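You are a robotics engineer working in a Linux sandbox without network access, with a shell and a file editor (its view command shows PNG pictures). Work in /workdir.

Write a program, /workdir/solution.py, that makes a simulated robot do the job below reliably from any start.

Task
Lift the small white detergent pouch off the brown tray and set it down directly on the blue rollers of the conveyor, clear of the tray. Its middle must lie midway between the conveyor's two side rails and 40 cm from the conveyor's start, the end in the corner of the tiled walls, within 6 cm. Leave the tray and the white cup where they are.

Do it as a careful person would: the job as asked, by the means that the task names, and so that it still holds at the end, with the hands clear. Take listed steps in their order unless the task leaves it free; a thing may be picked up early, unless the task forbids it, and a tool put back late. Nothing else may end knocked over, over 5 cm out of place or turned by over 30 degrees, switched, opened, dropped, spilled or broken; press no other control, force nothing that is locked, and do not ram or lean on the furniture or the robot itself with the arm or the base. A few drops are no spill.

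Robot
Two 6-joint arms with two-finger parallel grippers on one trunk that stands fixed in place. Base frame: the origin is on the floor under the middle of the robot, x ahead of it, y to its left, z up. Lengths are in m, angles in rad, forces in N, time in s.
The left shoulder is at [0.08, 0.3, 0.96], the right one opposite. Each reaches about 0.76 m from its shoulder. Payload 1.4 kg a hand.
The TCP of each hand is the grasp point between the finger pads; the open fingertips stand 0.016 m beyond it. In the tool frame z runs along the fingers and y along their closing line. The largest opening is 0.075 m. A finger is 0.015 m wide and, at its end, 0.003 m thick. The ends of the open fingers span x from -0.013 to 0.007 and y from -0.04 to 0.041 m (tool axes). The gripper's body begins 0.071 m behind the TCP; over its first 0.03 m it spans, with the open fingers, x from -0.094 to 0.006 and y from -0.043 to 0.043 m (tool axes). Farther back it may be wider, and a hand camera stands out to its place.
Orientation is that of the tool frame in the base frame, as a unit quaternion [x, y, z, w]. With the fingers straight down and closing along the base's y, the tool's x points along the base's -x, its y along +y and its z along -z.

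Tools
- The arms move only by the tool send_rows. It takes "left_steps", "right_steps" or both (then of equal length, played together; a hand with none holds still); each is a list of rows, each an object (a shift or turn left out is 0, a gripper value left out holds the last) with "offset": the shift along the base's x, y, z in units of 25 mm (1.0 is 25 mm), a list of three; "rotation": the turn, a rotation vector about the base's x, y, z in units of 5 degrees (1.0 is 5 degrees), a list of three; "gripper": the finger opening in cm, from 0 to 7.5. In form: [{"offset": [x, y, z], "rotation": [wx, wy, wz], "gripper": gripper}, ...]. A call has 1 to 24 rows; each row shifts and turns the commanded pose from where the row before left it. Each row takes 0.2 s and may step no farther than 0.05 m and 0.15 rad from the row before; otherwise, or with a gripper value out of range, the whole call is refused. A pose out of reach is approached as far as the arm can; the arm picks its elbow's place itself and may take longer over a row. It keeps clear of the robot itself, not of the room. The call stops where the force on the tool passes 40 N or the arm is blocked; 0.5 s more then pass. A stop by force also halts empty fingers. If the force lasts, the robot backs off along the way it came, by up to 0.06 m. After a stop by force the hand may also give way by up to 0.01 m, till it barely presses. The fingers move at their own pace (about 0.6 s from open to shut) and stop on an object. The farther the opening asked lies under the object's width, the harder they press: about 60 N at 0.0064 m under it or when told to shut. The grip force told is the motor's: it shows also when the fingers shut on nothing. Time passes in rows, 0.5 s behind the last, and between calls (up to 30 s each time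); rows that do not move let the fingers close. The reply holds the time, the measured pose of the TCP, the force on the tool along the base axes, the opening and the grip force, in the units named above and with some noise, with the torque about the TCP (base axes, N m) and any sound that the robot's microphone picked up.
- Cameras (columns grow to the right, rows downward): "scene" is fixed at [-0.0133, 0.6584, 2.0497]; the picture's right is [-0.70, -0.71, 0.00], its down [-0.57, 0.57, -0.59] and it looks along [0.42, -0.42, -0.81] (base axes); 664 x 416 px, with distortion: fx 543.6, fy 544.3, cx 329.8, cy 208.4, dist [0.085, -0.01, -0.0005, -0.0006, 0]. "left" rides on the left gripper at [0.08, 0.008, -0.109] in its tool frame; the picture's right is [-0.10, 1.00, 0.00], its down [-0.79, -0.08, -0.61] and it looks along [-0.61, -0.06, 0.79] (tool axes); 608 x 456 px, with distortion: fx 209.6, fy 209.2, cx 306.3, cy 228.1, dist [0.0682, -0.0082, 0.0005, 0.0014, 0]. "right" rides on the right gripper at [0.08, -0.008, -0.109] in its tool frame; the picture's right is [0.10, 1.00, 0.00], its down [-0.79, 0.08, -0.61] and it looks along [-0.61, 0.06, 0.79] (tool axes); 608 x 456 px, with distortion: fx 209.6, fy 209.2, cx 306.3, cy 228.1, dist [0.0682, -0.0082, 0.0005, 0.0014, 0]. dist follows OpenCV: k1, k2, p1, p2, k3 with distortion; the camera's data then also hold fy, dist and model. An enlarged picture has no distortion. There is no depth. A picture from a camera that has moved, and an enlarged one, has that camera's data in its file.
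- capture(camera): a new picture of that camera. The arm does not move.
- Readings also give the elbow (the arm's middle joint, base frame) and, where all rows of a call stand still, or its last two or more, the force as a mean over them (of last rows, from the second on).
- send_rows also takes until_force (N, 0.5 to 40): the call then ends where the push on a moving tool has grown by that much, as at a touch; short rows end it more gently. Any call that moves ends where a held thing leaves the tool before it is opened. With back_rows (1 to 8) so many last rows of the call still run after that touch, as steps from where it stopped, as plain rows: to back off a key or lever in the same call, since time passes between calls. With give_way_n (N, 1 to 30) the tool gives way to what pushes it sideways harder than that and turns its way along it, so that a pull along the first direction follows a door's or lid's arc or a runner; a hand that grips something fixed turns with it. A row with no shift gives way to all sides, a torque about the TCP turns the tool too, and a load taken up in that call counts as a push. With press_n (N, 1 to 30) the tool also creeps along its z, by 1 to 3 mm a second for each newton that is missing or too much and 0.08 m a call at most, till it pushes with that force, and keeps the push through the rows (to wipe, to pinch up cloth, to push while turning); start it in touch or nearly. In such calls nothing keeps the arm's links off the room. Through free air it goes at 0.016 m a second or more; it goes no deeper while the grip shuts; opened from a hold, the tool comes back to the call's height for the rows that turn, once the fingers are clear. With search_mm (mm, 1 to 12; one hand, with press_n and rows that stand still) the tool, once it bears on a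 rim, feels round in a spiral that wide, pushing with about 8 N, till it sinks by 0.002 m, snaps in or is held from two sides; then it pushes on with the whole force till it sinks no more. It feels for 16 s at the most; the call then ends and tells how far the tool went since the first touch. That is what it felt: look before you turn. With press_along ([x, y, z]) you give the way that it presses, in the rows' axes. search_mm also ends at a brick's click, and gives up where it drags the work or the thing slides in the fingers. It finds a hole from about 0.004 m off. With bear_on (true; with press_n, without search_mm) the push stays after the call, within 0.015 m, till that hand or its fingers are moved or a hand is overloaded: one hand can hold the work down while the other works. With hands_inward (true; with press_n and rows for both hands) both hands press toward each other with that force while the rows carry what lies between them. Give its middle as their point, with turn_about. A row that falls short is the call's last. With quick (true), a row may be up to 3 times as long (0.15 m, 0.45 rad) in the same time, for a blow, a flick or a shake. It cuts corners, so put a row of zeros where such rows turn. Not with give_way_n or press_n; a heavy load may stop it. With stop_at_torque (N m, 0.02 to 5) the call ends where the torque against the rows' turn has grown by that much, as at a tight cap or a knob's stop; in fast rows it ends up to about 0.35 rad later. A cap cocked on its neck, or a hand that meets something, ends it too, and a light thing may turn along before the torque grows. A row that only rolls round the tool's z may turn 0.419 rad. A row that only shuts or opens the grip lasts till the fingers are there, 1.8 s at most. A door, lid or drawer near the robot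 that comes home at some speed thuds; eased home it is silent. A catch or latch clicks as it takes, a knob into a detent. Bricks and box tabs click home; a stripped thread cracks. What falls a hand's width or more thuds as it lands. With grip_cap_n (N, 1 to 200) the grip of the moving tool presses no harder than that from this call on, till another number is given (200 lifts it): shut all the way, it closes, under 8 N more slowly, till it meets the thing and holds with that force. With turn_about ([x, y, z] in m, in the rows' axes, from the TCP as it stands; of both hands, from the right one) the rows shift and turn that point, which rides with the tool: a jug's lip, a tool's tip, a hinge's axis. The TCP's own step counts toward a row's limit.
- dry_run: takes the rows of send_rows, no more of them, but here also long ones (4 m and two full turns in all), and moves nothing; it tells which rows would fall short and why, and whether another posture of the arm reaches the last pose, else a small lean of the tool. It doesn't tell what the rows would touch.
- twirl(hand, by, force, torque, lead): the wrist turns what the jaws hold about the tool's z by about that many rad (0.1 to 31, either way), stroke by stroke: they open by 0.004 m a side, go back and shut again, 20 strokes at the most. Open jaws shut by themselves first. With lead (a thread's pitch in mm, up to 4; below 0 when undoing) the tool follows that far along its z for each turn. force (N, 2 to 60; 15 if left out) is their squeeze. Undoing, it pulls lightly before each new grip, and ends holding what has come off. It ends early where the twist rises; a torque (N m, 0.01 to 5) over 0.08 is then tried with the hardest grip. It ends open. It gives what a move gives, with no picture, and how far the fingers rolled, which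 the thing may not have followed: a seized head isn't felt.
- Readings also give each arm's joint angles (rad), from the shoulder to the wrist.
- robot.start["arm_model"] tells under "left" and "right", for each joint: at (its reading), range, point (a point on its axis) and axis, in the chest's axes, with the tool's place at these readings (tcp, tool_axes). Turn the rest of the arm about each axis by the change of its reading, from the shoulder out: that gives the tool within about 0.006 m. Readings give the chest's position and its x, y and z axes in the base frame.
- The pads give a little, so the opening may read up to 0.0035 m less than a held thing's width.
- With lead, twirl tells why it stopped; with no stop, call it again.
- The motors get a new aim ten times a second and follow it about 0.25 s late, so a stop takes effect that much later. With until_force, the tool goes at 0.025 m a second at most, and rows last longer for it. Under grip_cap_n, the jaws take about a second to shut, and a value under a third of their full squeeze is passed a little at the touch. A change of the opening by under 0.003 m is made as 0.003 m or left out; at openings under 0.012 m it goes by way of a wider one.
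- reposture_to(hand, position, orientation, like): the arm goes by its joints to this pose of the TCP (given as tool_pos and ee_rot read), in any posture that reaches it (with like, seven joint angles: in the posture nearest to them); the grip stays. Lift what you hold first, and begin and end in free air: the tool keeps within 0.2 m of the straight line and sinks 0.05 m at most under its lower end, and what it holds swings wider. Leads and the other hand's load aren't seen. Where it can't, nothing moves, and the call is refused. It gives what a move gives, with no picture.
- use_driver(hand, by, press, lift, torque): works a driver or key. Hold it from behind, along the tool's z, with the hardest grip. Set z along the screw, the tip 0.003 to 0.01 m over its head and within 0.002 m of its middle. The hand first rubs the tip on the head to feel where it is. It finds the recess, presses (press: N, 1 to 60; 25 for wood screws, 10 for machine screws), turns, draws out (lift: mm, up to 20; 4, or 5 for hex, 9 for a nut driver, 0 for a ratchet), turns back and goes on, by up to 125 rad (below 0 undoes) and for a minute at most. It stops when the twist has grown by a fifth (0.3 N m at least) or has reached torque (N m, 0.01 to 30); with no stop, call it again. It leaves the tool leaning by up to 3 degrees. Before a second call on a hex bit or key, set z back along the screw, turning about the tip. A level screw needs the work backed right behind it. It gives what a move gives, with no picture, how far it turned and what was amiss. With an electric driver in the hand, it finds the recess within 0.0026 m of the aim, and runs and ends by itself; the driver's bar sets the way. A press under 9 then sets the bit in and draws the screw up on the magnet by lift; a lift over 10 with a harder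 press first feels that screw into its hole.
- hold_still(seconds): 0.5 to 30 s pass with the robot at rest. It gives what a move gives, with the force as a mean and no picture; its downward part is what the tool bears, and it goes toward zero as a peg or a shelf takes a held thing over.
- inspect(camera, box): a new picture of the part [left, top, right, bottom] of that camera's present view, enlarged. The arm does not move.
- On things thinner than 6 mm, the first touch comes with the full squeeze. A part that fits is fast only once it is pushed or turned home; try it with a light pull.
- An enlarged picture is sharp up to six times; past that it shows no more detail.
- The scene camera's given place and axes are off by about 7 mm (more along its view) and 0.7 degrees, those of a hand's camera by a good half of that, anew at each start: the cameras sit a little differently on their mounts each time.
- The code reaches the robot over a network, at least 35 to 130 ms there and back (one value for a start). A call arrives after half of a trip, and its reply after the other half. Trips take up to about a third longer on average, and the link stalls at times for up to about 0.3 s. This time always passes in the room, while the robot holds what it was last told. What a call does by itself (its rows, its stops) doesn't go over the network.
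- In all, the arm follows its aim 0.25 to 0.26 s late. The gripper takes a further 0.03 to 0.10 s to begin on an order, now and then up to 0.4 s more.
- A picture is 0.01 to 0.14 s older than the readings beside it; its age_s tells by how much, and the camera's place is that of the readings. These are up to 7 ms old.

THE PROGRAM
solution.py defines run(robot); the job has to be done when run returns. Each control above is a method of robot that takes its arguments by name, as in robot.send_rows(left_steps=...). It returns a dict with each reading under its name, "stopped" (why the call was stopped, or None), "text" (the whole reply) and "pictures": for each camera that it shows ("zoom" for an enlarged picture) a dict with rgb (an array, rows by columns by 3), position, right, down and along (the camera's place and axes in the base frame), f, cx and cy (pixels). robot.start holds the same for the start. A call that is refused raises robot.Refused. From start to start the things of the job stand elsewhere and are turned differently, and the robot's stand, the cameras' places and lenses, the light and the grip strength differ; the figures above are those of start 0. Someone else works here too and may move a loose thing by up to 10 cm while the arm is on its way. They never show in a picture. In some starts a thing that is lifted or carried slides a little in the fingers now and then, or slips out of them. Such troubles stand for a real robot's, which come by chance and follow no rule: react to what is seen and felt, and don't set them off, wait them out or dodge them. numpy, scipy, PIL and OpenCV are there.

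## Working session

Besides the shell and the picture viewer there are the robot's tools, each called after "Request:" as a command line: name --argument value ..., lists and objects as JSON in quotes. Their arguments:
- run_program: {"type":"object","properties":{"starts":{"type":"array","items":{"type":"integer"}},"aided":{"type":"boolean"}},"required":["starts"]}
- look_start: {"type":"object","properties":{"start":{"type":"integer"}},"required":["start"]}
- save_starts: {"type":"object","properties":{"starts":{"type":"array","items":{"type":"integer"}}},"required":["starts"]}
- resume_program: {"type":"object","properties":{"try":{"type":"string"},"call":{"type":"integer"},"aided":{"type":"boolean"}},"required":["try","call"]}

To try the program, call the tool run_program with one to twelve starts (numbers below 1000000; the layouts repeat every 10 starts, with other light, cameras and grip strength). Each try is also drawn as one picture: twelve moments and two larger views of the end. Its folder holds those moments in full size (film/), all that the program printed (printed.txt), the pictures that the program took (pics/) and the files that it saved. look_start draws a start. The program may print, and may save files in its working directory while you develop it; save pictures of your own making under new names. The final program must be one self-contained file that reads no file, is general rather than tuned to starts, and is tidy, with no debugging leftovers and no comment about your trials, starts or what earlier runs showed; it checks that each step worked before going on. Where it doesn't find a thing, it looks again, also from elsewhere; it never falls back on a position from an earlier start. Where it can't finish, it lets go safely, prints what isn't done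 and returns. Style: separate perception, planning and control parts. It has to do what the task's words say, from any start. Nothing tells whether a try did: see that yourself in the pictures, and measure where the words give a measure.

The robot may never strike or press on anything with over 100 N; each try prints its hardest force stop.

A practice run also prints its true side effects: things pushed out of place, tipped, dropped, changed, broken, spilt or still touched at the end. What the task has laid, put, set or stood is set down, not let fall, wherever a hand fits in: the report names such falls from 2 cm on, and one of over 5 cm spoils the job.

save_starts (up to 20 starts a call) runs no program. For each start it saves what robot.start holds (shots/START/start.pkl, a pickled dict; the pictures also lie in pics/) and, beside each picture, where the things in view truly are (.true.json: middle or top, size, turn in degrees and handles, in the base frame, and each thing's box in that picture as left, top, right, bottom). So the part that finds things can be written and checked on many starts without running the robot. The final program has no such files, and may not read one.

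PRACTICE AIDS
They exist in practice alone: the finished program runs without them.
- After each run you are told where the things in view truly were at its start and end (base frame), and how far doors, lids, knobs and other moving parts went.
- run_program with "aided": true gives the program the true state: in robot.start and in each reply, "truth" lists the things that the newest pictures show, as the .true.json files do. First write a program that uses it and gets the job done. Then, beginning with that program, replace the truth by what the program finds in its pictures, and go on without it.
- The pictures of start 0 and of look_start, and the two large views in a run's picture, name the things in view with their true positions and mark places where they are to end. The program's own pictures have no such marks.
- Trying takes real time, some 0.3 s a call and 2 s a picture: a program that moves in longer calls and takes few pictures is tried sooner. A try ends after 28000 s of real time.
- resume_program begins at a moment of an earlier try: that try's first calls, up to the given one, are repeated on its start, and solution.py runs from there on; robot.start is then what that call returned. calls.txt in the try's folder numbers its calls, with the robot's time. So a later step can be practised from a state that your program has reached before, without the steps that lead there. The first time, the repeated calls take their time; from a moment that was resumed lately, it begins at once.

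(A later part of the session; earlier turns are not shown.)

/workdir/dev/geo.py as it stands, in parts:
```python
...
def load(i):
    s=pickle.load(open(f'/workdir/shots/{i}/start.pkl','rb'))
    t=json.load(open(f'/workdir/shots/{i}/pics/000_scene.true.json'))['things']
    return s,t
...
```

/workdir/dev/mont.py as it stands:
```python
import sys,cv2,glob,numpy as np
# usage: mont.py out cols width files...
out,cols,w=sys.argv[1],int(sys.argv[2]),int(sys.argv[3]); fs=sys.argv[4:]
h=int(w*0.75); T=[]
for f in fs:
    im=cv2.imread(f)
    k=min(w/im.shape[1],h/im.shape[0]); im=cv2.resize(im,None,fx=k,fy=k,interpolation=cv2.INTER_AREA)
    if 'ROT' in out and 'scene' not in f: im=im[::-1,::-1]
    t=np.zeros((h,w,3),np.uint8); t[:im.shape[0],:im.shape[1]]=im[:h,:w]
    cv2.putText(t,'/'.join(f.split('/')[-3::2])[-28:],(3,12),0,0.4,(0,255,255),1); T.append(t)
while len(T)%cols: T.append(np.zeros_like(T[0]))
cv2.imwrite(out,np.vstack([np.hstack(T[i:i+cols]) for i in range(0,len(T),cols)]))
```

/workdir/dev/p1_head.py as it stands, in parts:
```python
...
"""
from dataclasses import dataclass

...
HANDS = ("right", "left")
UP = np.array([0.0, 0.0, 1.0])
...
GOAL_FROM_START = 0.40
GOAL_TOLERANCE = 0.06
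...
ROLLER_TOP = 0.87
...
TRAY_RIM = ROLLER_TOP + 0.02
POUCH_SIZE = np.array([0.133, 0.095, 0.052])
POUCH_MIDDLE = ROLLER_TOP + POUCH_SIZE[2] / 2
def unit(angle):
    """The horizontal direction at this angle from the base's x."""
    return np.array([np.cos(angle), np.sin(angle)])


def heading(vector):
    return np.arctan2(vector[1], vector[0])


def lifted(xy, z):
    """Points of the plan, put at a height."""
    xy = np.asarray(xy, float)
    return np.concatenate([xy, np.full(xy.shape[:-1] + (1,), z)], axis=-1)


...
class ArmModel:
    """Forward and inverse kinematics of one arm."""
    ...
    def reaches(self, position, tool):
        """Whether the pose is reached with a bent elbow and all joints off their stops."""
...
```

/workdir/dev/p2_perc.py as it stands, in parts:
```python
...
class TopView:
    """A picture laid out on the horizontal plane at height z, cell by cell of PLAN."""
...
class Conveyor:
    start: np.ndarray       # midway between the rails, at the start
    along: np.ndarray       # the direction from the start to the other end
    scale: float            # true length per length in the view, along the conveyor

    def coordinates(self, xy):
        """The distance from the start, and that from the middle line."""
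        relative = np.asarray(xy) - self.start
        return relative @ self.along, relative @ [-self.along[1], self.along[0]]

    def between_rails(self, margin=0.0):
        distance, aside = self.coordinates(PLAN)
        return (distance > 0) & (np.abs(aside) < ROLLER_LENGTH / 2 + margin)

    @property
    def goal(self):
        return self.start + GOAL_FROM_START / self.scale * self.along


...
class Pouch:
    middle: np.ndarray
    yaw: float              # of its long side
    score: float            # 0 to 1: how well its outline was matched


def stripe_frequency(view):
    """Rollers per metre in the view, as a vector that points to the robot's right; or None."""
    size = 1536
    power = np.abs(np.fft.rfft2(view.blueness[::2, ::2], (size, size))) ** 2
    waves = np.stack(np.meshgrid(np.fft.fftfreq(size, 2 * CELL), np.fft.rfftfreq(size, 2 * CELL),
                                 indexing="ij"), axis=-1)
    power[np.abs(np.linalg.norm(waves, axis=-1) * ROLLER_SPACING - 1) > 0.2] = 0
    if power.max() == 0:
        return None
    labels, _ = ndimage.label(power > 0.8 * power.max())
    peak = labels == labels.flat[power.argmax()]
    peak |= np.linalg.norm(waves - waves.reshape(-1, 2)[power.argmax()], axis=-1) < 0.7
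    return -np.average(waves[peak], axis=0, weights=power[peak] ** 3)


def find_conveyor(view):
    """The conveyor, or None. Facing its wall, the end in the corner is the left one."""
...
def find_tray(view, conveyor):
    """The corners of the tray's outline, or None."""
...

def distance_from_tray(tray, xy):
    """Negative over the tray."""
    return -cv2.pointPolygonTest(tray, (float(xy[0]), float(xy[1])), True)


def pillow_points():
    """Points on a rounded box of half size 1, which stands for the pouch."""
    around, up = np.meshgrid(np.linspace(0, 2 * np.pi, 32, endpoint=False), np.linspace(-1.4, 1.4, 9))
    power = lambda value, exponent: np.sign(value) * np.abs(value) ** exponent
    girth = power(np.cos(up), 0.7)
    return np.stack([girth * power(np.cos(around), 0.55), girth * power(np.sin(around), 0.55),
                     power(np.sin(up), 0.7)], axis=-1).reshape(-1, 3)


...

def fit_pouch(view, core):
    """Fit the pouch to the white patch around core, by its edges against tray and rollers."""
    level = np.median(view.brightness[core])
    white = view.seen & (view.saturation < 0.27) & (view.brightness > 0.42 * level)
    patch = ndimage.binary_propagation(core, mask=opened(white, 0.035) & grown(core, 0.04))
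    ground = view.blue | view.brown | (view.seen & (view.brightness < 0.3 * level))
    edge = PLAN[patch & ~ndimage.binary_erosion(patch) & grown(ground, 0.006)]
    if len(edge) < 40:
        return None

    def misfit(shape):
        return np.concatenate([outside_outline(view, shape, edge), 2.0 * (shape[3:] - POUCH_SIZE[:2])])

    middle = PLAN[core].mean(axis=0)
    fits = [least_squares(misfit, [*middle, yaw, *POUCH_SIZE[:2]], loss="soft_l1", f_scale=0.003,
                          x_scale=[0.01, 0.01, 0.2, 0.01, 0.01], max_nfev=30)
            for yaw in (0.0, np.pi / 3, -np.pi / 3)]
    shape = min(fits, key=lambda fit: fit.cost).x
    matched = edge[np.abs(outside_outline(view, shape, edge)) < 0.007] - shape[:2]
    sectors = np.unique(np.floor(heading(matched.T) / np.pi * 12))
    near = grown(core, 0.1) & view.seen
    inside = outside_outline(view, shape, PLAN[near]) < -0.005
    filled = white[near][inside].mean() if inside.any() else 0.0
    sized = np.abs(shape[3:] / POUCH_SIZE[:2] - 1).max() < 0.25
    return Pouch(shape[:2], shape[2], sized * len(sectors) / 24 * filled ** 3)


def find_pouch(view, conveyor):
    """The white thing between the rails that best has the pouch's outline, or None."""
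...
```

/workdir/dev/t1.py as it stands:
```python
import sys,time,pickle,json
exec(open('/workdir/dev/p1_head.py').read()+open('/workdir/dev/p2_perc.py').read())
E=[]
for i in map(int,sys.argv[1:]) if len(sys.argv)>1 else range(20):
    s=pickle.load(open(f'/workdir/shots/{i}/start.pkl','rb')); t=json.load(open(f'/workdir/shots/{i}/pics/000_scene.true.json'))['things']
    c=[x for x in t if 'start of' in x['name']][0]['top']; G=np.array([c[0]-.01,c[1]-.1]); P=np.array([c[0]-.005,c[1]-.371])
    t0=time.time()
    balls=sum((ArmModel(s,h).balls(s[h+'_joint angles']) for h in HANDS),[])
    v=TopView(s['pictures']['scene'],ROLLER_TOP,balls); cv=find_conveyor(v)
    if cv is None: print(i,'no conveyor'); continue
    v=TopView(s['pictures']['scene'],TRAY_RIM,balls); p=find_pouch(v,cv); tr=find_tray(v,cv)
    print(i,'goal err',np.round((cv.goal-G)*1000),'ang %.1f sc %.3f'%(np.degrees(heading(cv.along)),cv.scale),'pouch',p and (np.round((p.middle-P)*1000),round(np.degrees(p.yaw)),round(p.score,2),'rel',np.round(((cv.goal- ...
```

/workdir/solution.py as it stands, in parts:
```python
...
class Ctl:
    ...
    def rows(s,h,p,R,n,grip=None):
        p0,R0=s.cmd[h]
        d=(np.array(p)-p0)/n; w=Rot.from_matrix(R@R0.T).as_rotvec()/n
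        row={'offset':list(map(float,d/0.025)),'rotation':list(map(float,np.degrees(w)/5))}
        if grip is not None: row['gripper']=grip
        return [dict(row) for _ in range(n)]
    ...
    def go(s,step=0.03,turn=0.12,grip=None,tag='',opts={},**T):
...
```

```bash
cd /workdir; python3 - <<'EOF'
s=open('dev/p2_perc.py').read()
s=s.replace('''    labels, _ = ndimage.label(power > 0.8 * power.max())
    peak = labels == labels.flat[power.argmax()]
    peak |= np.linalg.norm(''','''    peak = np.linalg.norm(''')
s=s.replace('''        return relative @ self.along, relative @''','''        return relative @ self.along * self.scale, relative @''')
s=s.replace('''    @property
    def goal(self):
        return self.start + GOAL_FROM_START / self.scale * self.along
''','''    def point(self, distance, aside=0.0):
        across = np.array([-self.along[1], self.along[0]])
        return self.start + distance / self.scale * self.along + aside * across
''')
open('dev/p2_perc.py','w').write(s)
s=open('dev/t1.py').read().replace('cv.goal','cv.point(0.4)'); open('dev/t1.py','w').write(s)
EOF
cat > dev/p3_plan.py <<'EOF'
@dataclass
class Scene:
    conveyor: Conveyor
    pouch: Pouch
    tray: np.ndarray | None

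    @property
    def miss(self):
        """How far the pouch's middle is from where it has to lie."""
        distance, aside = self.conveyor.coordinates(self.pouch.middle)
        return np.hypot(distance - GOAL_FROM_START, aside)

    @property
    def gap_to_tray(self):
        return np.inf if self.tray is None else distance_from_tray(self.tray, self.pouch.outline)


# ----------------------------------------------------------------------------- planning

# Heights of the TCP.
TRAVEL_Z = ROLLER_TOP + 0.13
HOVER_Z = ROLLER_TOP + 0.105
CARRY_Z = ROLLER_TOP + 0.098    # the pouch just clears the tray's rim
ARRIVE_Z = ROLLER_TOP + 0.08    # the pouch just clears the rollers
RELEASE_Z = ROLLER_TOP + 0.05
PRESS_Z = ROLLER_TOP + 0.03     # an aim inside the pouch: the soft arm then presses with some 5 N
LOAD_SAG = 0.025                # how far the arm sinks under the pouch
PINCH_LEAD = 0.012              # the fingertips' place ahead of the TCP, in the plan
PITCHES = np.radians(np.arange(30, 60, 4))      # flatter, the hand camera would touch the conveyor


@dataclass
class Slant:
    """Fingers swung up from straight down by pitch, towards yaw; their closing line is level."""
    yaw: float
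    pitch: float

    @property
    def tool(self):
        return Rotation.from_euler("yz", [-self.pitch, self.yaw]).as_matrix() @ np.diag([-1.0, 1.0, -1.0])

    def over(self, xy, z, back=0.0):
        """The pose that has the fingertips over xy, or so far back from there."""
        return lifted(xy - (PINCH_LEAD + back) * unit(self.yaw), z), self.tool


@dataclass
class Plan:
    hand: str
    pick: Slant
    place: Slant
    target: np.ndarray
    cost: float


def choose_target(scene):
    """The goal in the scene's view, moved within the tolerance if the tray is too near it."""
    for shift in np.arange(0.0, 0.04, 0.005):
        target = scene.conveyor.point(GOAL_FROM_START - shift)
        if scene.tray is None or distance_from_tray(scene.tray, [target]) > POUCH_SIZE[0] / 2 + 0.035:
            break
    return target


def plan_place(arm, target):
    """The steepest slant that reaches the target, or else a point a little short of it."""
    yaw = heading(target - arm.base)
    for shortfall in np.arange(0.0, 0.03, 0.005):
        point = target - shortfall * unit(yaw)
        for pitch in PITCHES:
            slant = Slant(yaw, pitch)
            if arm.reaches(*slant.over(point, ARRIVE_Z + LOAD_SAG)):
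                return slant, point, shortfall
    return None


def plan_pick(arm, pouch, pitch_wanted):
    """A slant that shuts the jaws across the pouch and is pitched much as for the placing."""
    outward = heading(pouch.middle - arm.base)
    options = []
    for swing in np.radians(np.arange(-50, 51, 10)):
        askew = (outward + swing - pouch.yaw + np.pi / 2) % np.pi - np.pi / 2
        for pitch in PITCHES:
            cost = askew ** 2 + 0.3 * swing ** 2 + 2.0 * (pitch - pitch_wanted) ** 2
            options.append((cost, Slant(outward + swing, pitch)))
    for cost, slant in sorted(options, key=lambda option: option[0]):
        if all(arm.reaches(*slant.over(pouch.middle, z)) for z in (CARRY_Z + LOAD_SAG, PRESS_Z)):
            return slant, cost
    return None


def plan_transfer(arms, pouch, target):
    """The best way for one of these arms to take the pouch to the target, or None."""
    plans = []
    for hand, arm in arms.items():
        placing = plan_place(arm, target)
        if placing is None:
            continue
        place, point, shortfall = placing
        picking = plan_pick(arm, pouch, min(place.pitch - 0.1, 0.8))
        if picking is not None:
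            plans.append(Plan(hand, picking[0], place, point, picking[1] + 10.0 * shortfall))
    return min(plans, key=lambda plan: plan.cost, default=None)


def parked_pose(arm, hand):
    """Drawn in and swung outward, out of the scene camera's way."""
    slant = Slant(0.45 if hand == "left" else -0.45, 0.35)
    return slant.over(arm.base + 0.225 * unit(slant.yaw), TRAVEL_Z)


def lookout_pose(arm, hand, swing):
    """High up in front of the conveyor, where the hand's camera overlooks it."""
    slant = Slant(swing if hand == "left" else -swing, 0.4)
    return slant.over(arm.base + 0.33 * unit(slant.yaw), TRAVEL_Z + 0.09)


EOF
cat > dev/p4_ctl.py <<'EOF'
# ------------------------------------------------------------------------------ control

OPEN_CM = 7.5
GRIP_N = 60
FILM_WIDTH = 0.0008             # the least opening that tells of something in the jaws
FAST, SLOW = 0.03, 0.013        # m a row


class Setback(Exception):
    """A step did not work; the job goes on from a new look."""


class Arms:
    """Moves the hands and keeps the newest readings and the commanded poses."""

    def __init__(self, robot):
        self.robot = robot
        self.readings = robot.start
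        self.models = {hand: ArmModel(robot.start, hand) for hand in HANDS}
        self.aim = {hand: self.pose(hand) for hand in HANDS}

    def pose(self, hand):
        return (np.array(self.readings[f"{hand}_tool_pos"]),
                Rotation.from_quat(self.readings[f"{hand}_ee_rot"]).as_matrix())

    def opening(self, hand):
        return self.readings[f"{hand}_grip_width"]

    def holds(self, hand):
        return FILM_WIDTH < self.opening(hand) < 0.06 and self.readings[f"{hand}_finger_force"] > 3.0

    def balls(self, without=None):
        return [ball for hand in HANDS if hand != without
                for ball in self.models[hand].balls(self.readings[f"{hand}_joint angles"])]

    def send(self, rows, **options):
        try:
            self.readings = self.robot.send_rows(
                **{f"{hand}_steps": steps for hand, steps in rows.items()}, **options)
        except self.robot.Refused as refusal:
            raise Setback(f"a move was refused: {refusal}") from refusal
        if self.readings["stopped"]:
            self.aim.update({hand: self.pose(hand) for hand in rows})
            raise Setback(self.readings["stopped"])

    def move(self, poses, pace=FAST):
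        """Command the hands to these poses on straight lines, starting and ending gently."""
        ways = {hand: (position - self.aim[hand][0],
                       Rotation.from_matrix(tool @ self.aim[hand][1].T).as_rotvec())
                for hand, (position, tool) in poses.items()}
        count = max(max(np.linalg.norm(shift) / pace, np.linalg.norm(turn) / 0.11)
                    for shift, turn in ways.values())
        shares = np.ones(int(np.ceil(count)) + 1)
        shares[[0, -1]] = 0.5
        shares /= shares.sum()
        for first in range(0, len(shares), 24):
            self.send({hand: [{"offset": (share * shift / 0.025).tolist(),
                               "rotation": (share * np.degrees(turn) / 5).tolist()}
                              for share in shares[first:first + 24]]
                       for hand, (shift, turn) in ways.items()})
        self.aim.update(poses)

    def lag(self, hand):
        """How far the soft arm stays behind its command."""
        return np.clip(self.aim[hand][0] - self.pose(hand)[0], -0.045, 0.045)

    def settle(self, hand, pose, pace=FAST, allowance=np.zeros(3)):
        """Go to a pose, and make up once for what the arm falls short."""
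        position, tool = pose
        self.move({hand: (position + allowance, tool)}, pace)
        if np.linalg.norm(self.pose(hand)[0] - position) > 0.006:
            self.move({hand: (position + self.lag(hand), tool)}, pace)

    def rise(self, hands, z, pace=FAST):
        low = {hand: (lifted(self.aim[hand][0][:2], z), self.aim[hand][1])
               for hand in hands if self.aim[hand][0][2] < z - 0.005}
        if low:
            self.move(low, pace)

    def shut(self, hand):
        self.send({hand: [{"gripper": 0.0}]}, grip_cap_n=GRIP_N)
        self.send({hand: [{"gripper": 0.0}]})

    def open(self, hand):
        for _ in range(3):
            if self.opening(hand) > 0.07:
                return
            self.send({hand: [{"gripper": OPEN_CM}]})
        raise Setback("the jaws do not open")


class Job:
    """Look, plan, move the pouch and check the result, till it lies right."""

    ROUNDS = 10

    def __init__(self, robot):
        self.robot = robot
        self.arms = Arms(robot)
        self.view_error = np.zeros(2)   # from a place in the survey to the same place for the hand
        self.close_sighting = None      # the pouch by the hand's camera, if untouched since

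    def run(self):
        trouble = None
        for round_number in range(self.ROUNDS + 1):
            try:
                self.withdraw()
                scene = self.survey()
                last = round_number == self.ROUNDS
                if scene.miss < (GOAL_TOLERANCE if last else 0.04) and scene.gap_to_tray > 0.003:
                    print(f"Done: the pouch lies {100 * scene.miss:.1f} cm from its goal, clear of the tray.")
                    return
                trouble = f"it lies {100 * scene.miss:.1f} cm from the goal"
                if not last:
                    self.transfer(scene)
            except Setback as setback:
                trouble = setback
                print(f"Looking again: {setback}.")
        print(f"Not done: the pouch is not known to lie at its goal, clear of the tray ({trouble}).")

    def views(self, camera):
        picture = self.robot.capture(camera=camera)["pictures"][camera]
        balls = self.arms.balls(without=camera)
        return TopView(picture, ROLLER_TOP, balls), TopView(picture, TRAY_RIM, balls)

    def survey(self):
        """Find conveyor, pouch and tray: by the scene camera, or else by those of the hands."""
        conveyor, high_views = None, []
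        for swing in (None, 0.0, -0.35, 0.35):
            if swing is not None:
                self.arms.move({hand: lookout_pose(arm, hand, swing)
                                for hand, arm in self.arms.models.items()})
            for camera in ("scene",) if swing is None else ("left", "right", "scene"):
                low, high = self.views(camera)
                high_views.append(high)
                conveyor = conveyor or find_conveyor(low)
            for view in high_views if conveyor else ():
                pouch = find_pouch(view, conveyor)
                if pouch is not None:
                    return Scene(conveyor, pouch, find_tray(view, conveyor))
        raise Setback(f"the {'pouch' if conveyor else 'conveyor'} is not to be seen")

    def transfer(self, scene):
        if self.close_sighting is not None:
            self.view_error = self.close_sighting - scene.pouch.middle
            self.close_sighting = None
        if np.linalg.norm(self.view_error) > 0.06:
            self.view_error = np.zeros(2)
        expected = scene.pouch.middle + self.view_error
        way = choose_target(scene) - scene.pouch.middle
        way += (scene.conveyor.scale - 1) * (way @ scene.conveyor.along) * scene.conveyor.along
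        plan = plan_transfer(self.arms.models, Pouch(expected, scene.pouch.yaw), expected + way)
        if plan is None:
            raise Setback("no hand reaches both the pouch and the goal")

        pouch = self.approach(plan, expected, scene.conveyor)
        if np.linalg.norm(pouch.middle - expected) > 0.018:
            self.close_sighting = pouch.middle
            raise Setback("the pouch is not where it was seen")
        self.view_error = pouch.middle - scene.pouch.middle
        plan.place, plan.target, _ = (plan_place(self.arms.models[plan.hand], pouch.middle + way)
                                      or (plan.place, plan.target, None))
        self.pinch(plan, pouch)
        self.carry(plan, pouch)
        self.set_down(plan.hand, plan.place.over(plan.target, RELEASE_Z))

    def approach(self, plan, middle, conveyor):
        """Close in on the pouch by the hand's camera; returns the last sighting."""
        pouch = None
        for z, back in ((TRAVEL_Z + 0.01, 0.05), (HOVER_Z, 0.015)):
            self.arms.move({plan.hand: plan.pick.over(middle, z, back)})
            pouch = find_pouch(self.views(plan.hand)[1], conveyor)
            if pouch is None:
                raise Setback("the hand's camera does not see the pouch")
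            if np.linalg.norm(pouch.middle - middle) > 0.05:
                break
            middle = pouch.middle
        return pouch

    def pinch(self, plan, pouch):
        hand = plan.hand
        self.arms.settle(hand, plan.pick.over(pouch.middle, HOVER_Z - 0.01))
        position, tool = self.arms.aim[hand]
        self.arms.move({hand: (lifted(position[:2], PRESS_Z), tool)}, SLOW)
        self.arms.shut(hand)
        self.check_hold(hand)

    def check_hold(self, hand):
        if not self.arms.holds(hand):
            raise Setback("the pouch is not in the jaws")

    def carry(self, plan, pouch):
        """Lift the pouch just over the tray's rim and take it to the target."""
        hand = plan.hand
        self.arms.settle(hand, plan.pick.over(pouch.middle, CARRY_Z), SLOW, LOAD_SAG * UP)
        self.check_hold(hand)
        way = plan.target - pouch.middle
        high_share = max(0.0, 1 - 0.04 / np.linalg.norm(way))
        for share, z in ((high_share / 2, CARRY_Z), (high_share, CARRY_Z), (1.0, ARRIVE_Z)):
            slant = Slant(plan.pick.yaw + share * (plan.place.yaw - plan.pick.yaw),
                          plan.pick.pitch + min(1.0, 1.3 * share) * (plan.place.pitch - plan.pick.pitch))
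            position, tool = slant.over(pouch.middle + share * way, z)
            self.arms.move({hand: (position + self.arms.lag(hand) * [0.5, 0.5, 1.0], tool)}, 1.5 * SLOW)
            self.check_hold(hand)

    def set_down(self, hand, pose):
        """Lower the pouch till the arm no longer sags under it, and let go."""
        position, tool = pose
        for extra in (0.0, 0.006, 0.012):
            self.arms.move({hand: (position - extra * UP, tool)}, SLOW)
            if self.arms.lag(hand)[2] < -0.001:
                break
        self.arms.open(hand)

    def withdraw(self):
        """Put down what is still held, go straight up, and park both arms."""
        for hand in HANDS:
            if self.arms.holds(hand):
                position, tool = self.arms.pose(hand)
                self.set_down(hand, (lifted(position[:2], RELEASE_Z), tool))
            self.arms.open(hand)
        self.arms.rise(HANDS, TRAVEL_Z, 1.5 * SLOW)
        self.arms.move({hand: parked_pose(arm, hand) for hand, arm in self.arms.models.items()})


def run(robot):
    Job(robot).run()
EOF
python3 - <<'EOF'
s=open('/workdir/dev/p2_perc.py').read()
s=s.replace('''    score: float            # 0 to 1: how well its outline was matched
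''','''    size: np.ndarray = field(default_factory=lambda: POUCH_SIZE[:2])
    score: float = 1.0      # 0 to 1: how well its outline was matched

    @property
    def outline(self):
        return self.middle + pillow(self.yaw, *self.size)[:, :2]
''')
s=s.replace('''def distance_from_tray(tray, xy):
    """Negative over the tray."""
    return -cv2.pointPolygonTest(tray, (float(xy[0]), float(xy[1])), True)
''','''def distance_from_tray(tray, points):
    """That of the nearest point; negative over the tray."""
    return min(-cv2.pointPolygonTest(tray, (float(x), float(y)), True) for x, y in points)
''')
a=s.index('def pillow_points'); b=s.index('def fit_pouch')
s=s[:a]+'''def pillow(yaw, length, width):
    """Points on the rounded box that stands for the pouch, from its middle."""
    around, up = np.meshgrid(np.linspace(0, 2 * np.pi, 32, endpoint=False), np.linspace(-1.4, 1.4, 9))
    x, y = np.sign(unit(around)) * np.abs(unit(around)) ** 0.55 * np.cos(up) ** 0.7
    z = np.sign(up) * np.abs(np.sin(up)) ** 0.7
    points = np.stack([x * length, y * width, z * POUCH_SIZE[2]], axis=-1).reshape(-1, 3) / 2
    return Rotation.from_rotvec(yaw * UP).apply(points)


def outside_outline(view, shape, xy):
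    """How far points lie outside the outline that a pouch of this shape has in the view."""
    rays = lifted(shape[:2], POUCH_MIDDLE) + pillow(*shape[2:]) - view.eye
    shadow = view.eye[:2] + rays[:, :2] * (view.z - view.eye[2]) / rays[:, 2:]
    normals = unit(np.linspace(0, 2 * np.pi, 48, endpoint=False))
    return (xy @ normals - (shadow @ normals).max(axis=0)).max(axis=-1)


'''+s[b:]
s=s.replace("Pouch(shape[:2], shape[2], sized","Pouch(shape[:2], shape[2], shape[3:], sized")
open('/workdir/dev/p2_perc.py','w').write(s)
s=open('/workdir/dev/p1_head.py').read().replace("import dataclass","import dataclass, field"); open('/workdir/dev/p1_head.py','w').write(s)
EOF
cat > dev/harness.py <<'EOF'


# ---- dev harness
import json as _json
_run = run
def _log(*a):
    with open('log.txt','a') as f: print(*a,file=f)
class _Spy:
    def __init__(s,r): s.r=r; s.start=r.start; s.Refused=r.Refused; s.n=0; s.last=r.start
    def __getattr__(s,k):
        f=getattr(s.r,k)
        def g(**kw):
            o=f(**kw); s.n+=1
            if k=='send_rows':
                s.last=o
                for h in HANDS:
                    if h+'_steps' in kw:
                        R=Rotation.from_quat(o[h+'_ee_rot']).as_matrix()
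                        _log(s.n,'t',o['time'],h,len(kw[h+'_steps']),o[h+'_tool_pos'],'yaw %.0f pitch %.0f'%(np.degrees(heading(R[:,2])),np.degrees(np.arccos(-R[2,2]))),'F',o[h+'_contact_force'],'w',o[h+'_grip_width'],o[h+'_finger_force'],o['stopped'] or '')
            if k=='capture':
                t=[x for x in o.get('truth',[]) if 'pouch' in x['name']]
                _log(s.n,'capture',kw,t and t[0]['centre'])
                with open('caps.jsonl','a') as fl: print(_json.dumps(dict(n=s.n,cam=kw['camera'],truth=o.get('truth'),joints={h:s.last[h+'_joint angles'] for h in HANDS})),file=fl)
            return o
        return g
def _wrap(name,fmt):
    f=globals()[name]
    def g(*a):
        o=f(*a); _log('   ',name,None if o is None else fmt(o)); return o
    globals()[name]=g
_wrap('find_pouch',lambda p:f'{np.round(p.middle,3)} yaw {np.degrees(p.yaw):.0f} size {np.round(p.size,3)} score {p.score:.2f}')
_wrap('find_conveyor',lambda c:f'goal {np.round(c.point(0.4),3)} scale {c.scale:.3f}')
_wrap('plan_transfer',lambda p:f'{p.hand} pick {np.degrees([p.pick.yaw,p.pick.pitch]).round()} place {np.degrees([p.place.yaw,p.place.pitch]).round()} {p.target.round(3)}')
def run(robot):
    _run(_Spy(robot))
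EOF
cat > dev/build.sh <<'EOF'
#!/bin/bash
cd /workdir; cat dev/p1_head.py dev/p2_perc.py dev/p3_plan.py dev/p4_ctl.py > dev/clean.py
cp dev/clean.py solution.py; for x in "$@"; do cat dev/$x.py >> solution.py; done
python3 -c "import solution"
EOF
chmod +x dev/build.sh; dev/build.sh harness; cat > dev/t2.py <<'EOF'
import pickle,time
from clean import *
s=pickle.load(open('/workdir/shots/0/start.pkl','rb')); A={h:ArmModel(s,h) for h in HANDS}
for h in HANDS: print(A[h].reaches(*parked_pose(A[h],h)),parked_pose(A[h],h)[0],[A[h].reaches(*lookout_pose(A[h],h,w)) for w in(0,-.35,.35)])
for x,y in[(.58,-.15),(.53,-.15),(.53,-.2),(.53,-.1),(.63,-.15)]:
  for d,yaw in[((0,0),0),((0.05,-0.08),0.5),((0,0.2),1.5)]:
    t=time.time(); p=plan_transfer(A,Pouch(np.array([x,y])+d,yaw),np.array([x+.005,y+.271]))
    print(x,y,d,p and (p.hand,np.degrees([p.pick.yaw,p.pick.pitch,p.place.yaw,p.place.pitch]).round(),p.target.round(3),round(p.cost,2)),round(time.time()-t,1))
EOF
cd dev; python3 t2.py| sed 's/np.float64//g;s/array//g'
```

```text
True [ 0.25179523 -0.39274766  1.        ] [True, True, True]
True [0.25179523 0.39254766 1.        ] [True, True, True]
0.58 -0.15 (0, 0) ('right', ([ 6., 46., 39., 54.]), ([0.585, 0.121]), (0.02)) 0.4
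0.58 -0.15 (0.05, -0.08) ('right', ([27., 46., 39., 54.]), ([0.585, 0.121]), (0.04)) 0.4
0.58 -0.15 (0, 0.2) ('right', ([64., 54., 39., 54.]), ([0.585, 0.121]), (0.27)) 0.1
0.53 -0.15 (0, 0) ('right', ([ 8., 42., 42., 46.]), ([0.535, 0.121]), (0.03)) 0.2
0.53 -0.15 (0.05, -0.08) ('right', ([28., 42., 42., 46.]), ([0.535, 0.121]), (0.04)) 0.4
0.53 -0.15 (0, 0.2) ('right', ([77., 46., 42., 46.]), ([0.535, 0.121]), (0.19)) 0.0
0.53 -0.2 (0, 0) ('right', ([ 2., 34., 38., 38.]), ([0.535, 0.071]), (0.01)) 0.4
0.53 -0.2 (0.05, -0.08) ('right', ([22., 34., 38., 38.]), ([0.535, 0.071]), (0.05)) 0.4
0.53 -0.2 (0, 0.2) ('right', ([73., 38., 38., 38.]), ([0.535, 0.071]), (0.22)) 0.0
0.53 -0.1 (0, 0) ('right', ([ 3., 46., 45., 54.]), ([0.535, 0.171]), (0.04)) 0.1
0.53 -0.1 (0.05, -0.08) ('right', ([23., 46., 45., 54.]), ([0.535, 0.171]), (0.02)) 0.4
0.53 -0.1 (0, 0.2) ('right', ([70., 50., 45., 54.]), ([0.535, 0.171]), (0.17)) 0.1
0.63 -0.15 (0, 0) ('right', ([ 5., 46., 36., 58.]), ([0.615, 0.106]), (0.27)) 0.6
0.63 -0.15 (0.05, -0.08) ('right', ([26., 50., 36., 58.]), ([0.615, 0.106]), (0.3)) 0.6
0.63 -0.15 (0, 0.2) ('left', ([-54.,  50., -17.,  42.]), ([0.635, 0.121]), (0.69)) 0.4
```

Request:
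run_program --starts '[6,3]' --aided true

```text
start 6: the program ran to its end; ended at 21 s after 23 calls; force stops 0; side effects: none; picture: runs/006_start6/film.png
truly, at the start (base frame, m): small detergent pouch middle [0.63, -0.151, 0.899], turned -180.0 degrees; start of the tray conveyor top [0.635, 0.22, 0.87], turned -90.0 degrees; conveyor start button middle [0.404, -0.29, 0.735], slid to -0.0 (shut 0.0, open 0.004); conveyor stop button middle [0.404, -0.37, 0.735], slid to -0.0 (shut 0.0, open 0.004); conveyor roller 12 middle [0.635, -0.278, 0.849], turned to 0.0 degrees (shut 0.0, open 360.0); conveyor roller 4 middle [0.635, 0.266, 0.849], turned to 0.0 degrees (shut 0.0, open 360.0); conveyor roller 3 middle [0.635, 0.334, 0.849], turned to 0.0 degrees (shut 0.0, open 360.0); conveyor roller 13 middle [0.635, -0.346, 0.849], turned to 0.0 degrees (shut 0.0, open 360.0); canteen tray middle [0.63, -0.21, 0.88], turned -90.0 degrees; conveyor roller 11 middle [0.635, -0.21, 0.849], turned to 0.0 degrees (shut 0.0, open 360.0); conveyor roller 5 middle [0.635, 0.198, 0.849], turned to 0.0 degrees (shut 0.0, open 360.0); conveyor roller 2 middle [0.635, 0.402, 0.849], turned to 0.0 degrees (shut 0.0, open 360.0); conveyor roller 14 middle [0.635, -0.414, 0.849], turned to 0.0 degrees (shut 0.0, open 360.0); coffee cup middle [0.514, -0.55, 0.905], turned -180.0 degrees; conveyor roller 10 middle [0.635, -0.142, 0.849], turned to 0.0 degrees (shut 0.0, open 360.0); conveyor roller 6 middle [0.635, 0.13, 0.849], turned to 0.0 degrees (shut 0.0, open 360.0)
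truly, at the end (base frame, m): small detergent pouch middle [0.63, -0.151, 0.899], turned -180.0 degrees; start of the tray conveyor top [0.635, 0.22, 0.87], turned -90.0 degrees; tray sponge middle [0.17, 0.66, 1.066]; conveyor stop button middle [0.404, -0.37, 0.735], slid to -0.0 (shut 0.0, open 0.004); conveyor start button middle [0.404, -0.29, 0.735], slid to -0.0 (shut 0.0, open 0.004); coffee cup middle [0.514, -0.55, 0.905], turned -180.0 degrees; tray sponge middle [0.06, 0.66, 1.066]; conveyor roller 2 middle [0.635, 0.402, 0.849], turned to 0.0 degrees (shut 0.0, open 360.0); conveyor roller 14 middle [0.635, -0.414, 0.849], turned to 0.0 degrees (shut 0.0, open 360.0); conveyor roller 3 middle [0.635, 0.334, 0.849], turned to 0.0 degrees (shut 0.0, open 360.0); conveyor roller 13 middle [0.635, -0.346, 0.849], turned to 0.0 degrees (shut 0.0, open 360.0); conveyor roller 1 middle [0.635, 0.47, 0.849], turned to 0.0 degrees (shut 0.0, open 360.0); conveyor roller 15 middle [0.635, -0.482, 0.849], turned to 0.0 degrees (shut 0.0, open 360.0); conveyor roller 12 middle [0.635, -0.278, 0.849], turned to 0.0 degrees (shut 0.0, open 360.0); conveyor roller 4 middle [0.635, 0.266, 0.849], turned to 0.0 degrees (shut 0.0, open 360.0); canteen tray middle [0.63, -0.21, 0.88], turned -90.0 degrees
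truly, parts that move: conveyor start button slides from 0 (shut) to 4 (open) mm: -0 at the start, -0 to -0 on the way, -0 at the end; conveyor stop button slides from 0 (shut) to 4 (open) mm: -0 at the start, -0 to -0 on the way, -0 at the end; conveyor roller 12 turns from 0 (shut) to 360 (open) degrees: 0 at the start, 0 to 0 on the way, 0 at the end; conveyor roller 4 turns from 0 (shut) to 360 (open) degrees: 0 at the start, 0 to 0 on the way, 0 at the end; conveyor roller 3 turns from 0 (shut) to 360 (open) degrees: 0 at the start, 0 to 0 on the way, 0 at the end; conveyor roller 13 turns from 0 (shut) to 360 (open) degrees: 0 at the start, 0 to 0 on the way, 0 at the end; conveyor roller 11 turns from 0 (shut) to 360 (open) degrees: 0 at the start, 0 to 0 on the way, 0 at the end; conveyor roller 5 turns from 0 (shut) to 360 (open) degrees: 0 at the start, 0 to 0 on the way, 0 at the end
Looking again: no hand reaches both the pouch and the goal.
Looking again: no hand reaches both the pouch and the goal.
Looking again: no hand reaches both the pouch and the goal.
Looking again: no hand reaches both the pouch and the goal.
Looking again: no hand reaches both the pouch and the goal.
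Looking again: no hand reaches both the pouch and the goal.
Looking again: no hand reaches both the pouch and the goal.
Looking again: no hand reaches both the pouch and the goal.
Looking again: no hand reaches both the pouch and the goal.
Looking again: no hand reaches both the pouch and the goal.
Not done: the pouch is not known to lie at its goal, clear of the tray (it lies 27.5 cm from the goal).

start 3: the program ran to its end; ended at 44 s after 29 calls; force stops 0; side effects: none; picture: runs/006_start3/film.png
truly, at the start (base frame, m): small detergent pouch middle [0.53, -0.201, 0.899], turned -180.0 degrees; start of the tray conveyor top [0.535, 0.17, 0.87], turned -90.0 degrees; conveyor start button middle [0.304, -0.34, 0.735], slid to -0.0 (shut 0.0, open 0.004); conveyor stop button middle [0.304, -0.42, 0.735], slid to -0.0 (shut 0.0, open 0.004); canteen tray middle [0.53, -0.26, 0.88], turned -90.0 degrees; conveyor roller 3 middle [0.535, 0.284, 0.849], turned to 0.0 degrees (shut 0.0, open 360.0); conveyor roller 12 middle [0.535, -0.328, 0.849], turned to 0.0 degrees (shut 0.0, open 360.0); conveyor roller 11 middle [0.535, -0.26, 0.849], turned to 0.0 degrees (shut 0.0, open 360.0); conveyor roller 2 middle [0.535, 0.352, 0.849], turned to 0.0 degrees (shut 0.0, open 360.0); conveyor roller 4 middle [0.535, 0.216, 0.849], turned to 0.0 degrees (shut 0.0, open 360.0); conveyor roller 13 middle [0.535, -0.396, 0.849], turned to 0.0 degrees (shut 0.0, open 360.0); conveyor roller 10 middle [0.535, -0.192, 0.849], turned to 0.0 degrees (shut 0.0, open 360.0); conveyor roller 1 middle [0.535, 0.42, 0.849], turned to 0.0 degrees (shut 0.0, open 360.0); conveyor roller 5 middle [0.535, 0.148, 0.849], turned to 0.0 degrees (shut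 0.0, open 360.0); conveyor roller 14 middle [0.535, -0.464, 0.849], turned to 0.0 degrees (shut 0.0, open 360.0); conveyor roller 9 middle [0.535, -0.124, 0.849], turned to 0.0 degrees (shut 0.0, open 360.0)
truly, at the end (base frame, m): small detergent pouch middle [0.517, 0.101, 0.893]; conveyor stop button middle [0.304, -0.42, 0.735], slid to -0.0 (shut 0.0, open 0.004); conveyor start button middle [0.304, -0.34, 0.735], slid to -0.0 (shut 0.0, open 0.004); tray sponge middle [0.07, 0.61, 1.066], turned 90.0 degrees; conveyor roller 1 middle [0.535, 0.42, 0.849], turned to 0.0 degrees (shut 0.0, open 360.0); conveyor roller 2 middle [0.535, 0.352, 0.849], turned to 0.0 degrees (shut 0.0, open 360.0); conveyor roller 13 middle [0.535, -0.396, 0.849], turned to -15.0 degrees (shut 0.0, open 360.0); conveyor roller 14 middle [0.535, -0.464, 0.849], turned to 0.0 degrees (shut 0.0, open 360.0); conveyor roller 12 middle [0.535, -0.328, 0.849], turned to -15.0 degrees (shut 0.0, open 360.0); conveyor roller 3 middle [0.535, 0.284, 0.849], turned to 0.0 degrees (shut 0.0, open 360.0); canteen tray middle [0.53, -0.255, 0.879], turned -90.0 degrees; conveyor roller 15 middle [0.535, -0.532, 0.849], turned to 0.0 degrees (shut 0.0, open 360.0); conveyor roller 11 middle [0.535, -0.26, 0.849], turned to -15.0 degrees (shut 0.0, open 360.0); conveyor roller 4 middle [0.535, 0.216, 0.849], turned to 0.0 degrees (shut 0.0, open 360.0); conveyor roller 16 middle [0.535, -0.6, 0.849], turned to -0.0 degrees (shut 0.0, open 360.0); conveyor roller 10 middle [0.535, -0.192, 0.849], turned to -15.0 degrees (shut 0.0, open 360.0)
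truly, parts that move: conveyor start button slides from 0 (shut) to 4 (open) mm: -0 at the start, -0 to -0 on the way, -0 at the end; conveyor stop button slides from 0 (shut) to 4 (open) mm: -0 at the start, -0 to -0 on the way, -0 at the end; conveyor roller 3 turns from 0 (shut) to 360 (open) degrees: 0 at the start, 0 to 0 on the way, 0 at the end; conveyor roller 12 turns from 0 (shut) to 360 (open) degrees: 0 at the start, -15 to 0 on the way, -15 at the end; conveyor roller 11 turns from 0 (shut) to 360 (open) degrees: 0 at the start, -15 to 0 on the way, -15 at the end; conveyor roller 2 turns from 0 (shut) to 360 (open) degrees: 0 at the start, 0 to 0 on the way, 0 at the end; conveyor roller 4 turns from 0 (shut) to 360 (open) degrees: 0 at the start, 0 to 0 on the way, 0 at the end; conveyor roller 13 turns from 0 (shut) to 360 (open) degrees: 0 at the start, -15 to 0 on the way, -15 at the end
Looking again: the pouch is not where it was seen.
Done: the pouch lies 3.1 cm from its goal, clear of the tray.
```

```bash
cd /workdir; head -9 runs/006_start6/log.txt | cut -c1-170; echo; cut -c1-170 runs/006_start3/log.txt; python3 dev/mont.py dev/ROTa.png 3 480 $(ls runs/006_start3/pics/*.png | grep -v 000_) runs/006_start6/pics/003_scene.png
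```

```text
1 t 2.0 right 7 [0.3985, -0.3038, 0.9985] yaw -59 pitch 1 F [-3.0, -0.4, -3.1] w 0.0749 0.1 
1 t 2.0 left 7 [0.3975, 0.2994, 0.9972] yaw -90 pitch 1 F [-2.6, -0.5, -2.2] w 0.0749 0.0 
2 t 4.0 right 7 [0.2516, -0.3926, 1.0] yaw -26 pitch 20 F [3.2, -1.3, 3.9] w 0.0749 0.1 
2 t 4.0 left 7 [0.2506, 0.391, 1.0024] yaw 27 pitch 20 F [2.8, -0.7, 3.4] w 0.0749 0.1 
3 capture {'camera': 'scene'} [0.63, -0.151, 0.899]
    find_conveyor goal [0.644 0.114] scale 1.006
    find_pouch [ 0.641 -0.159] yaw -1 size [0.129 0.091] score 1.00
    plan_transfer None
4 t 5.8 right 1 [0.2514, -0.3928, 0.9999] yaw -27 pitch 20 F [1.4, -0.4, 1.8] w 0.0749 0.0 

1 t 2.0 right 7 [0.3038, -0.303, 0.9955] yaw -160 pitch 1 F [-0.4, -0.3, -1.9] w 0.0751 0.1 
1 t 2.0 left 7 [0.3058, 0.3009, 0.9964] yaw 135 pitch 1 F [-2.7, 0.9, -3.7] w 0.0751 0.0 
2 t 4.0 right 7 [0.2509, -0.3923, 1.0007] yaw -27 pitch 20 F [3.4, 0.2, 3.4] w 0.0751 0.0 
2 t 4.0 left 7 [0.2516, 0.3927, 1.0] yaw 27 pitch 20 F [3.0, 0.4, 2.5] w 0.0751 0.1 
3 capture {'camera': 'scene'} [0.53, -0.201, 0.899]
    find_conveyor goal [0.535 0.06 ] scale 1.017
    find_pouch [ 0.531 -0.212] yaw -2 size [0.128 0.092] score 1.00
    plan_transfer right pick [ 1. 34.] place [37. 38.] [0.535 0.064]
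4 t 7.5 right 11 [0.4657, -0.2138, 1.0096] yaw 1 pitch 33 F [-5.4, -2.4, -3.8] w 0.0751 0.2 
5 capture {'camera': 'right'} [0.53, -0.201, 0.899]
    find_pouch [ 0.511 -0.196] yaw -3 size [0.106 0.085] score 1.00
6 t 8.9 right 3 [0.483, -0.1966, 0.9801] yaw 1 pitch 34 F [-0.6, -0.6, 1.4] w 0.0751 0.0 
7 capture {'camera': 'right'} [0.53, -0.201, 0.899]
    find_pouch [ 0.509 -0.196] yaw -2 size [0.107 0.082] score 0.96
8 t 10.3 right 3 [0.4827, -0.1974, 1.0001] yaw 1 pitch 34 F [-4.4, -2.8, -2.1] w 0.0751 0.1 
9 t 13.3 right 12 [0.2543, -0.3939, 1.0018] yaw -27 pitch 21 F [1.2, 1.3, 1.3] w 0.0751 0.1 
9 t 13.3 left 12 [0.2513, 0.3927, 0.9997] yaw 27 pitch 20 F [1.4, 0.8, 1.8] w 0.0751 0.1 
10 capture {'camera': 'scene'} [0.53, -0.201, 0.899]
    find_conveyor goal [0.534 0.06 ] scale 1.017
    find_pouch [ 0.531 -0.212] yaw -2 size [0.128 0.092] score 1.00
    plan_transfer right pick [ 3. 34.] place [40. 38.] [0.512 0.08 ]
11 t 16.6 right 11 [0.4432, -0.2016, 1.0084] yaw 3 pitch 34 F [-6.2, -3.4, -3.2] w 0.0751 0.0 
12 capture {'camera': 'right'} [0.53, -0.201, 0.899]
    find_pouch [ 0.506 -0.197] yaw -5 size [0.105 0.084] score 0.92
13 t 18.1 right 3 [0.475, -0.2002, 0.9746] yaw 2 pitch 33 F [-3.8, -0.5, -0.8] w 0.0751 0.1 
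14 capture {'camera': 'right'} [0.53, -0.201, 0.899]
    find_pouch [ 0.509 -0.199] yaw -3 size [0.106 0.081] score 0.96
15 t 19.3 right 2 [0.4931, -0.2005, 0.9644] yaw 2 pitch 33 F [-5.7, -0.3, -2.7] w 0.0751 0.1 
16 t 21.1 right 6 [0.4998, -0.1985, 0.9123] yaw 3 pitch 35 F [0.4, 0.6, 5.1] w 0.0751 0.0 
17 t 23.9 right 1 [0.5085, -0.1998, 0.9168] yaw 2 pitch 38 F [-0.1, 0.2, 4.3] w 0.0076 36.6 
18 t 24.7 right 1 [0.5086, -0.1995, 0.917] yaw 2 pitch 38 F [2.5, 1.5, 4.7] w 0.0076 36.4 
19 t 27.1 right 9 [0.4864, -0.2032, 0.9685] yaw 1 pitch 30 F [-0.8, 0.1, -6.1] w 0.0076 38.5 
20 t 28.1 right 2 [0.4974, -0.2006, 0.9792] yaw 2 pitch 31 F [-8.6, -3.0, -6.4] w 0.0063 29.9 
21 t 30.1 right 7 [0.4917, -0.0898, 0.9646] yaw 18 pitch 32 F [-9.3, -5.2, -7.0] w 0.0074 36.8 
22 t 32.1 right 7 [0.4996, 0.0256, 0.9683] yaw 34 pitch 34 F [-7.3, -6.6, -6.1] w 0.0077 37.5 
23 t 33.5 right 4 [0.499, 0.0647, 0.9497] yaw 39 pitch 34 F [-5.6, -5.7, -3.2] w 0.0068 32.4 
24 t 35.1 right 5 [0.5005, 0.0679, 0.9208] yaw 40 pitch 37 F [7.1, 5.9, 4.1] w 0.0077 37.3 
25 t 36.1 right 2 [0.5037, 0.0715, 0.9196] yaw 40 pitch 39 F [4.4, 4.4, 2.7] w 0.0065 30.9 
26 t 37.3 right 1 [0.5013, 0.0714, 0.9153] yaw 40 pitch 38 F [1.5, 2.0, 1.6] w 0.0747 0.1 
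27 t 39.1 right 6 [0.5009, 0.0701, 1.0025] yaw 40 pitch 38 F [-9.2, -8.7, -5.4] w 0.0747 0.1 
28 t 43.5 right 19 [0.2527, -0.3934, 1.0013] yaw -27 pitch 21 F [0.9, 0.7, 0.4] w 0.0747 0.0 
28 t 43.5 left 19 [0.2509, 0.3923, 0.9996] yaw 27 pitch 20 F [0.2, -0.7, 1.1] w 0.0751 0.0 
29 capture {'camera': 'scene'} [0.517, 0.101, 0.893]
    find_conveyor goal [0.535 0.06 ] scale 1.018
    find_pouch [0.519 0.086] yaw 39 size [0.114 0.086] score 0.94
```

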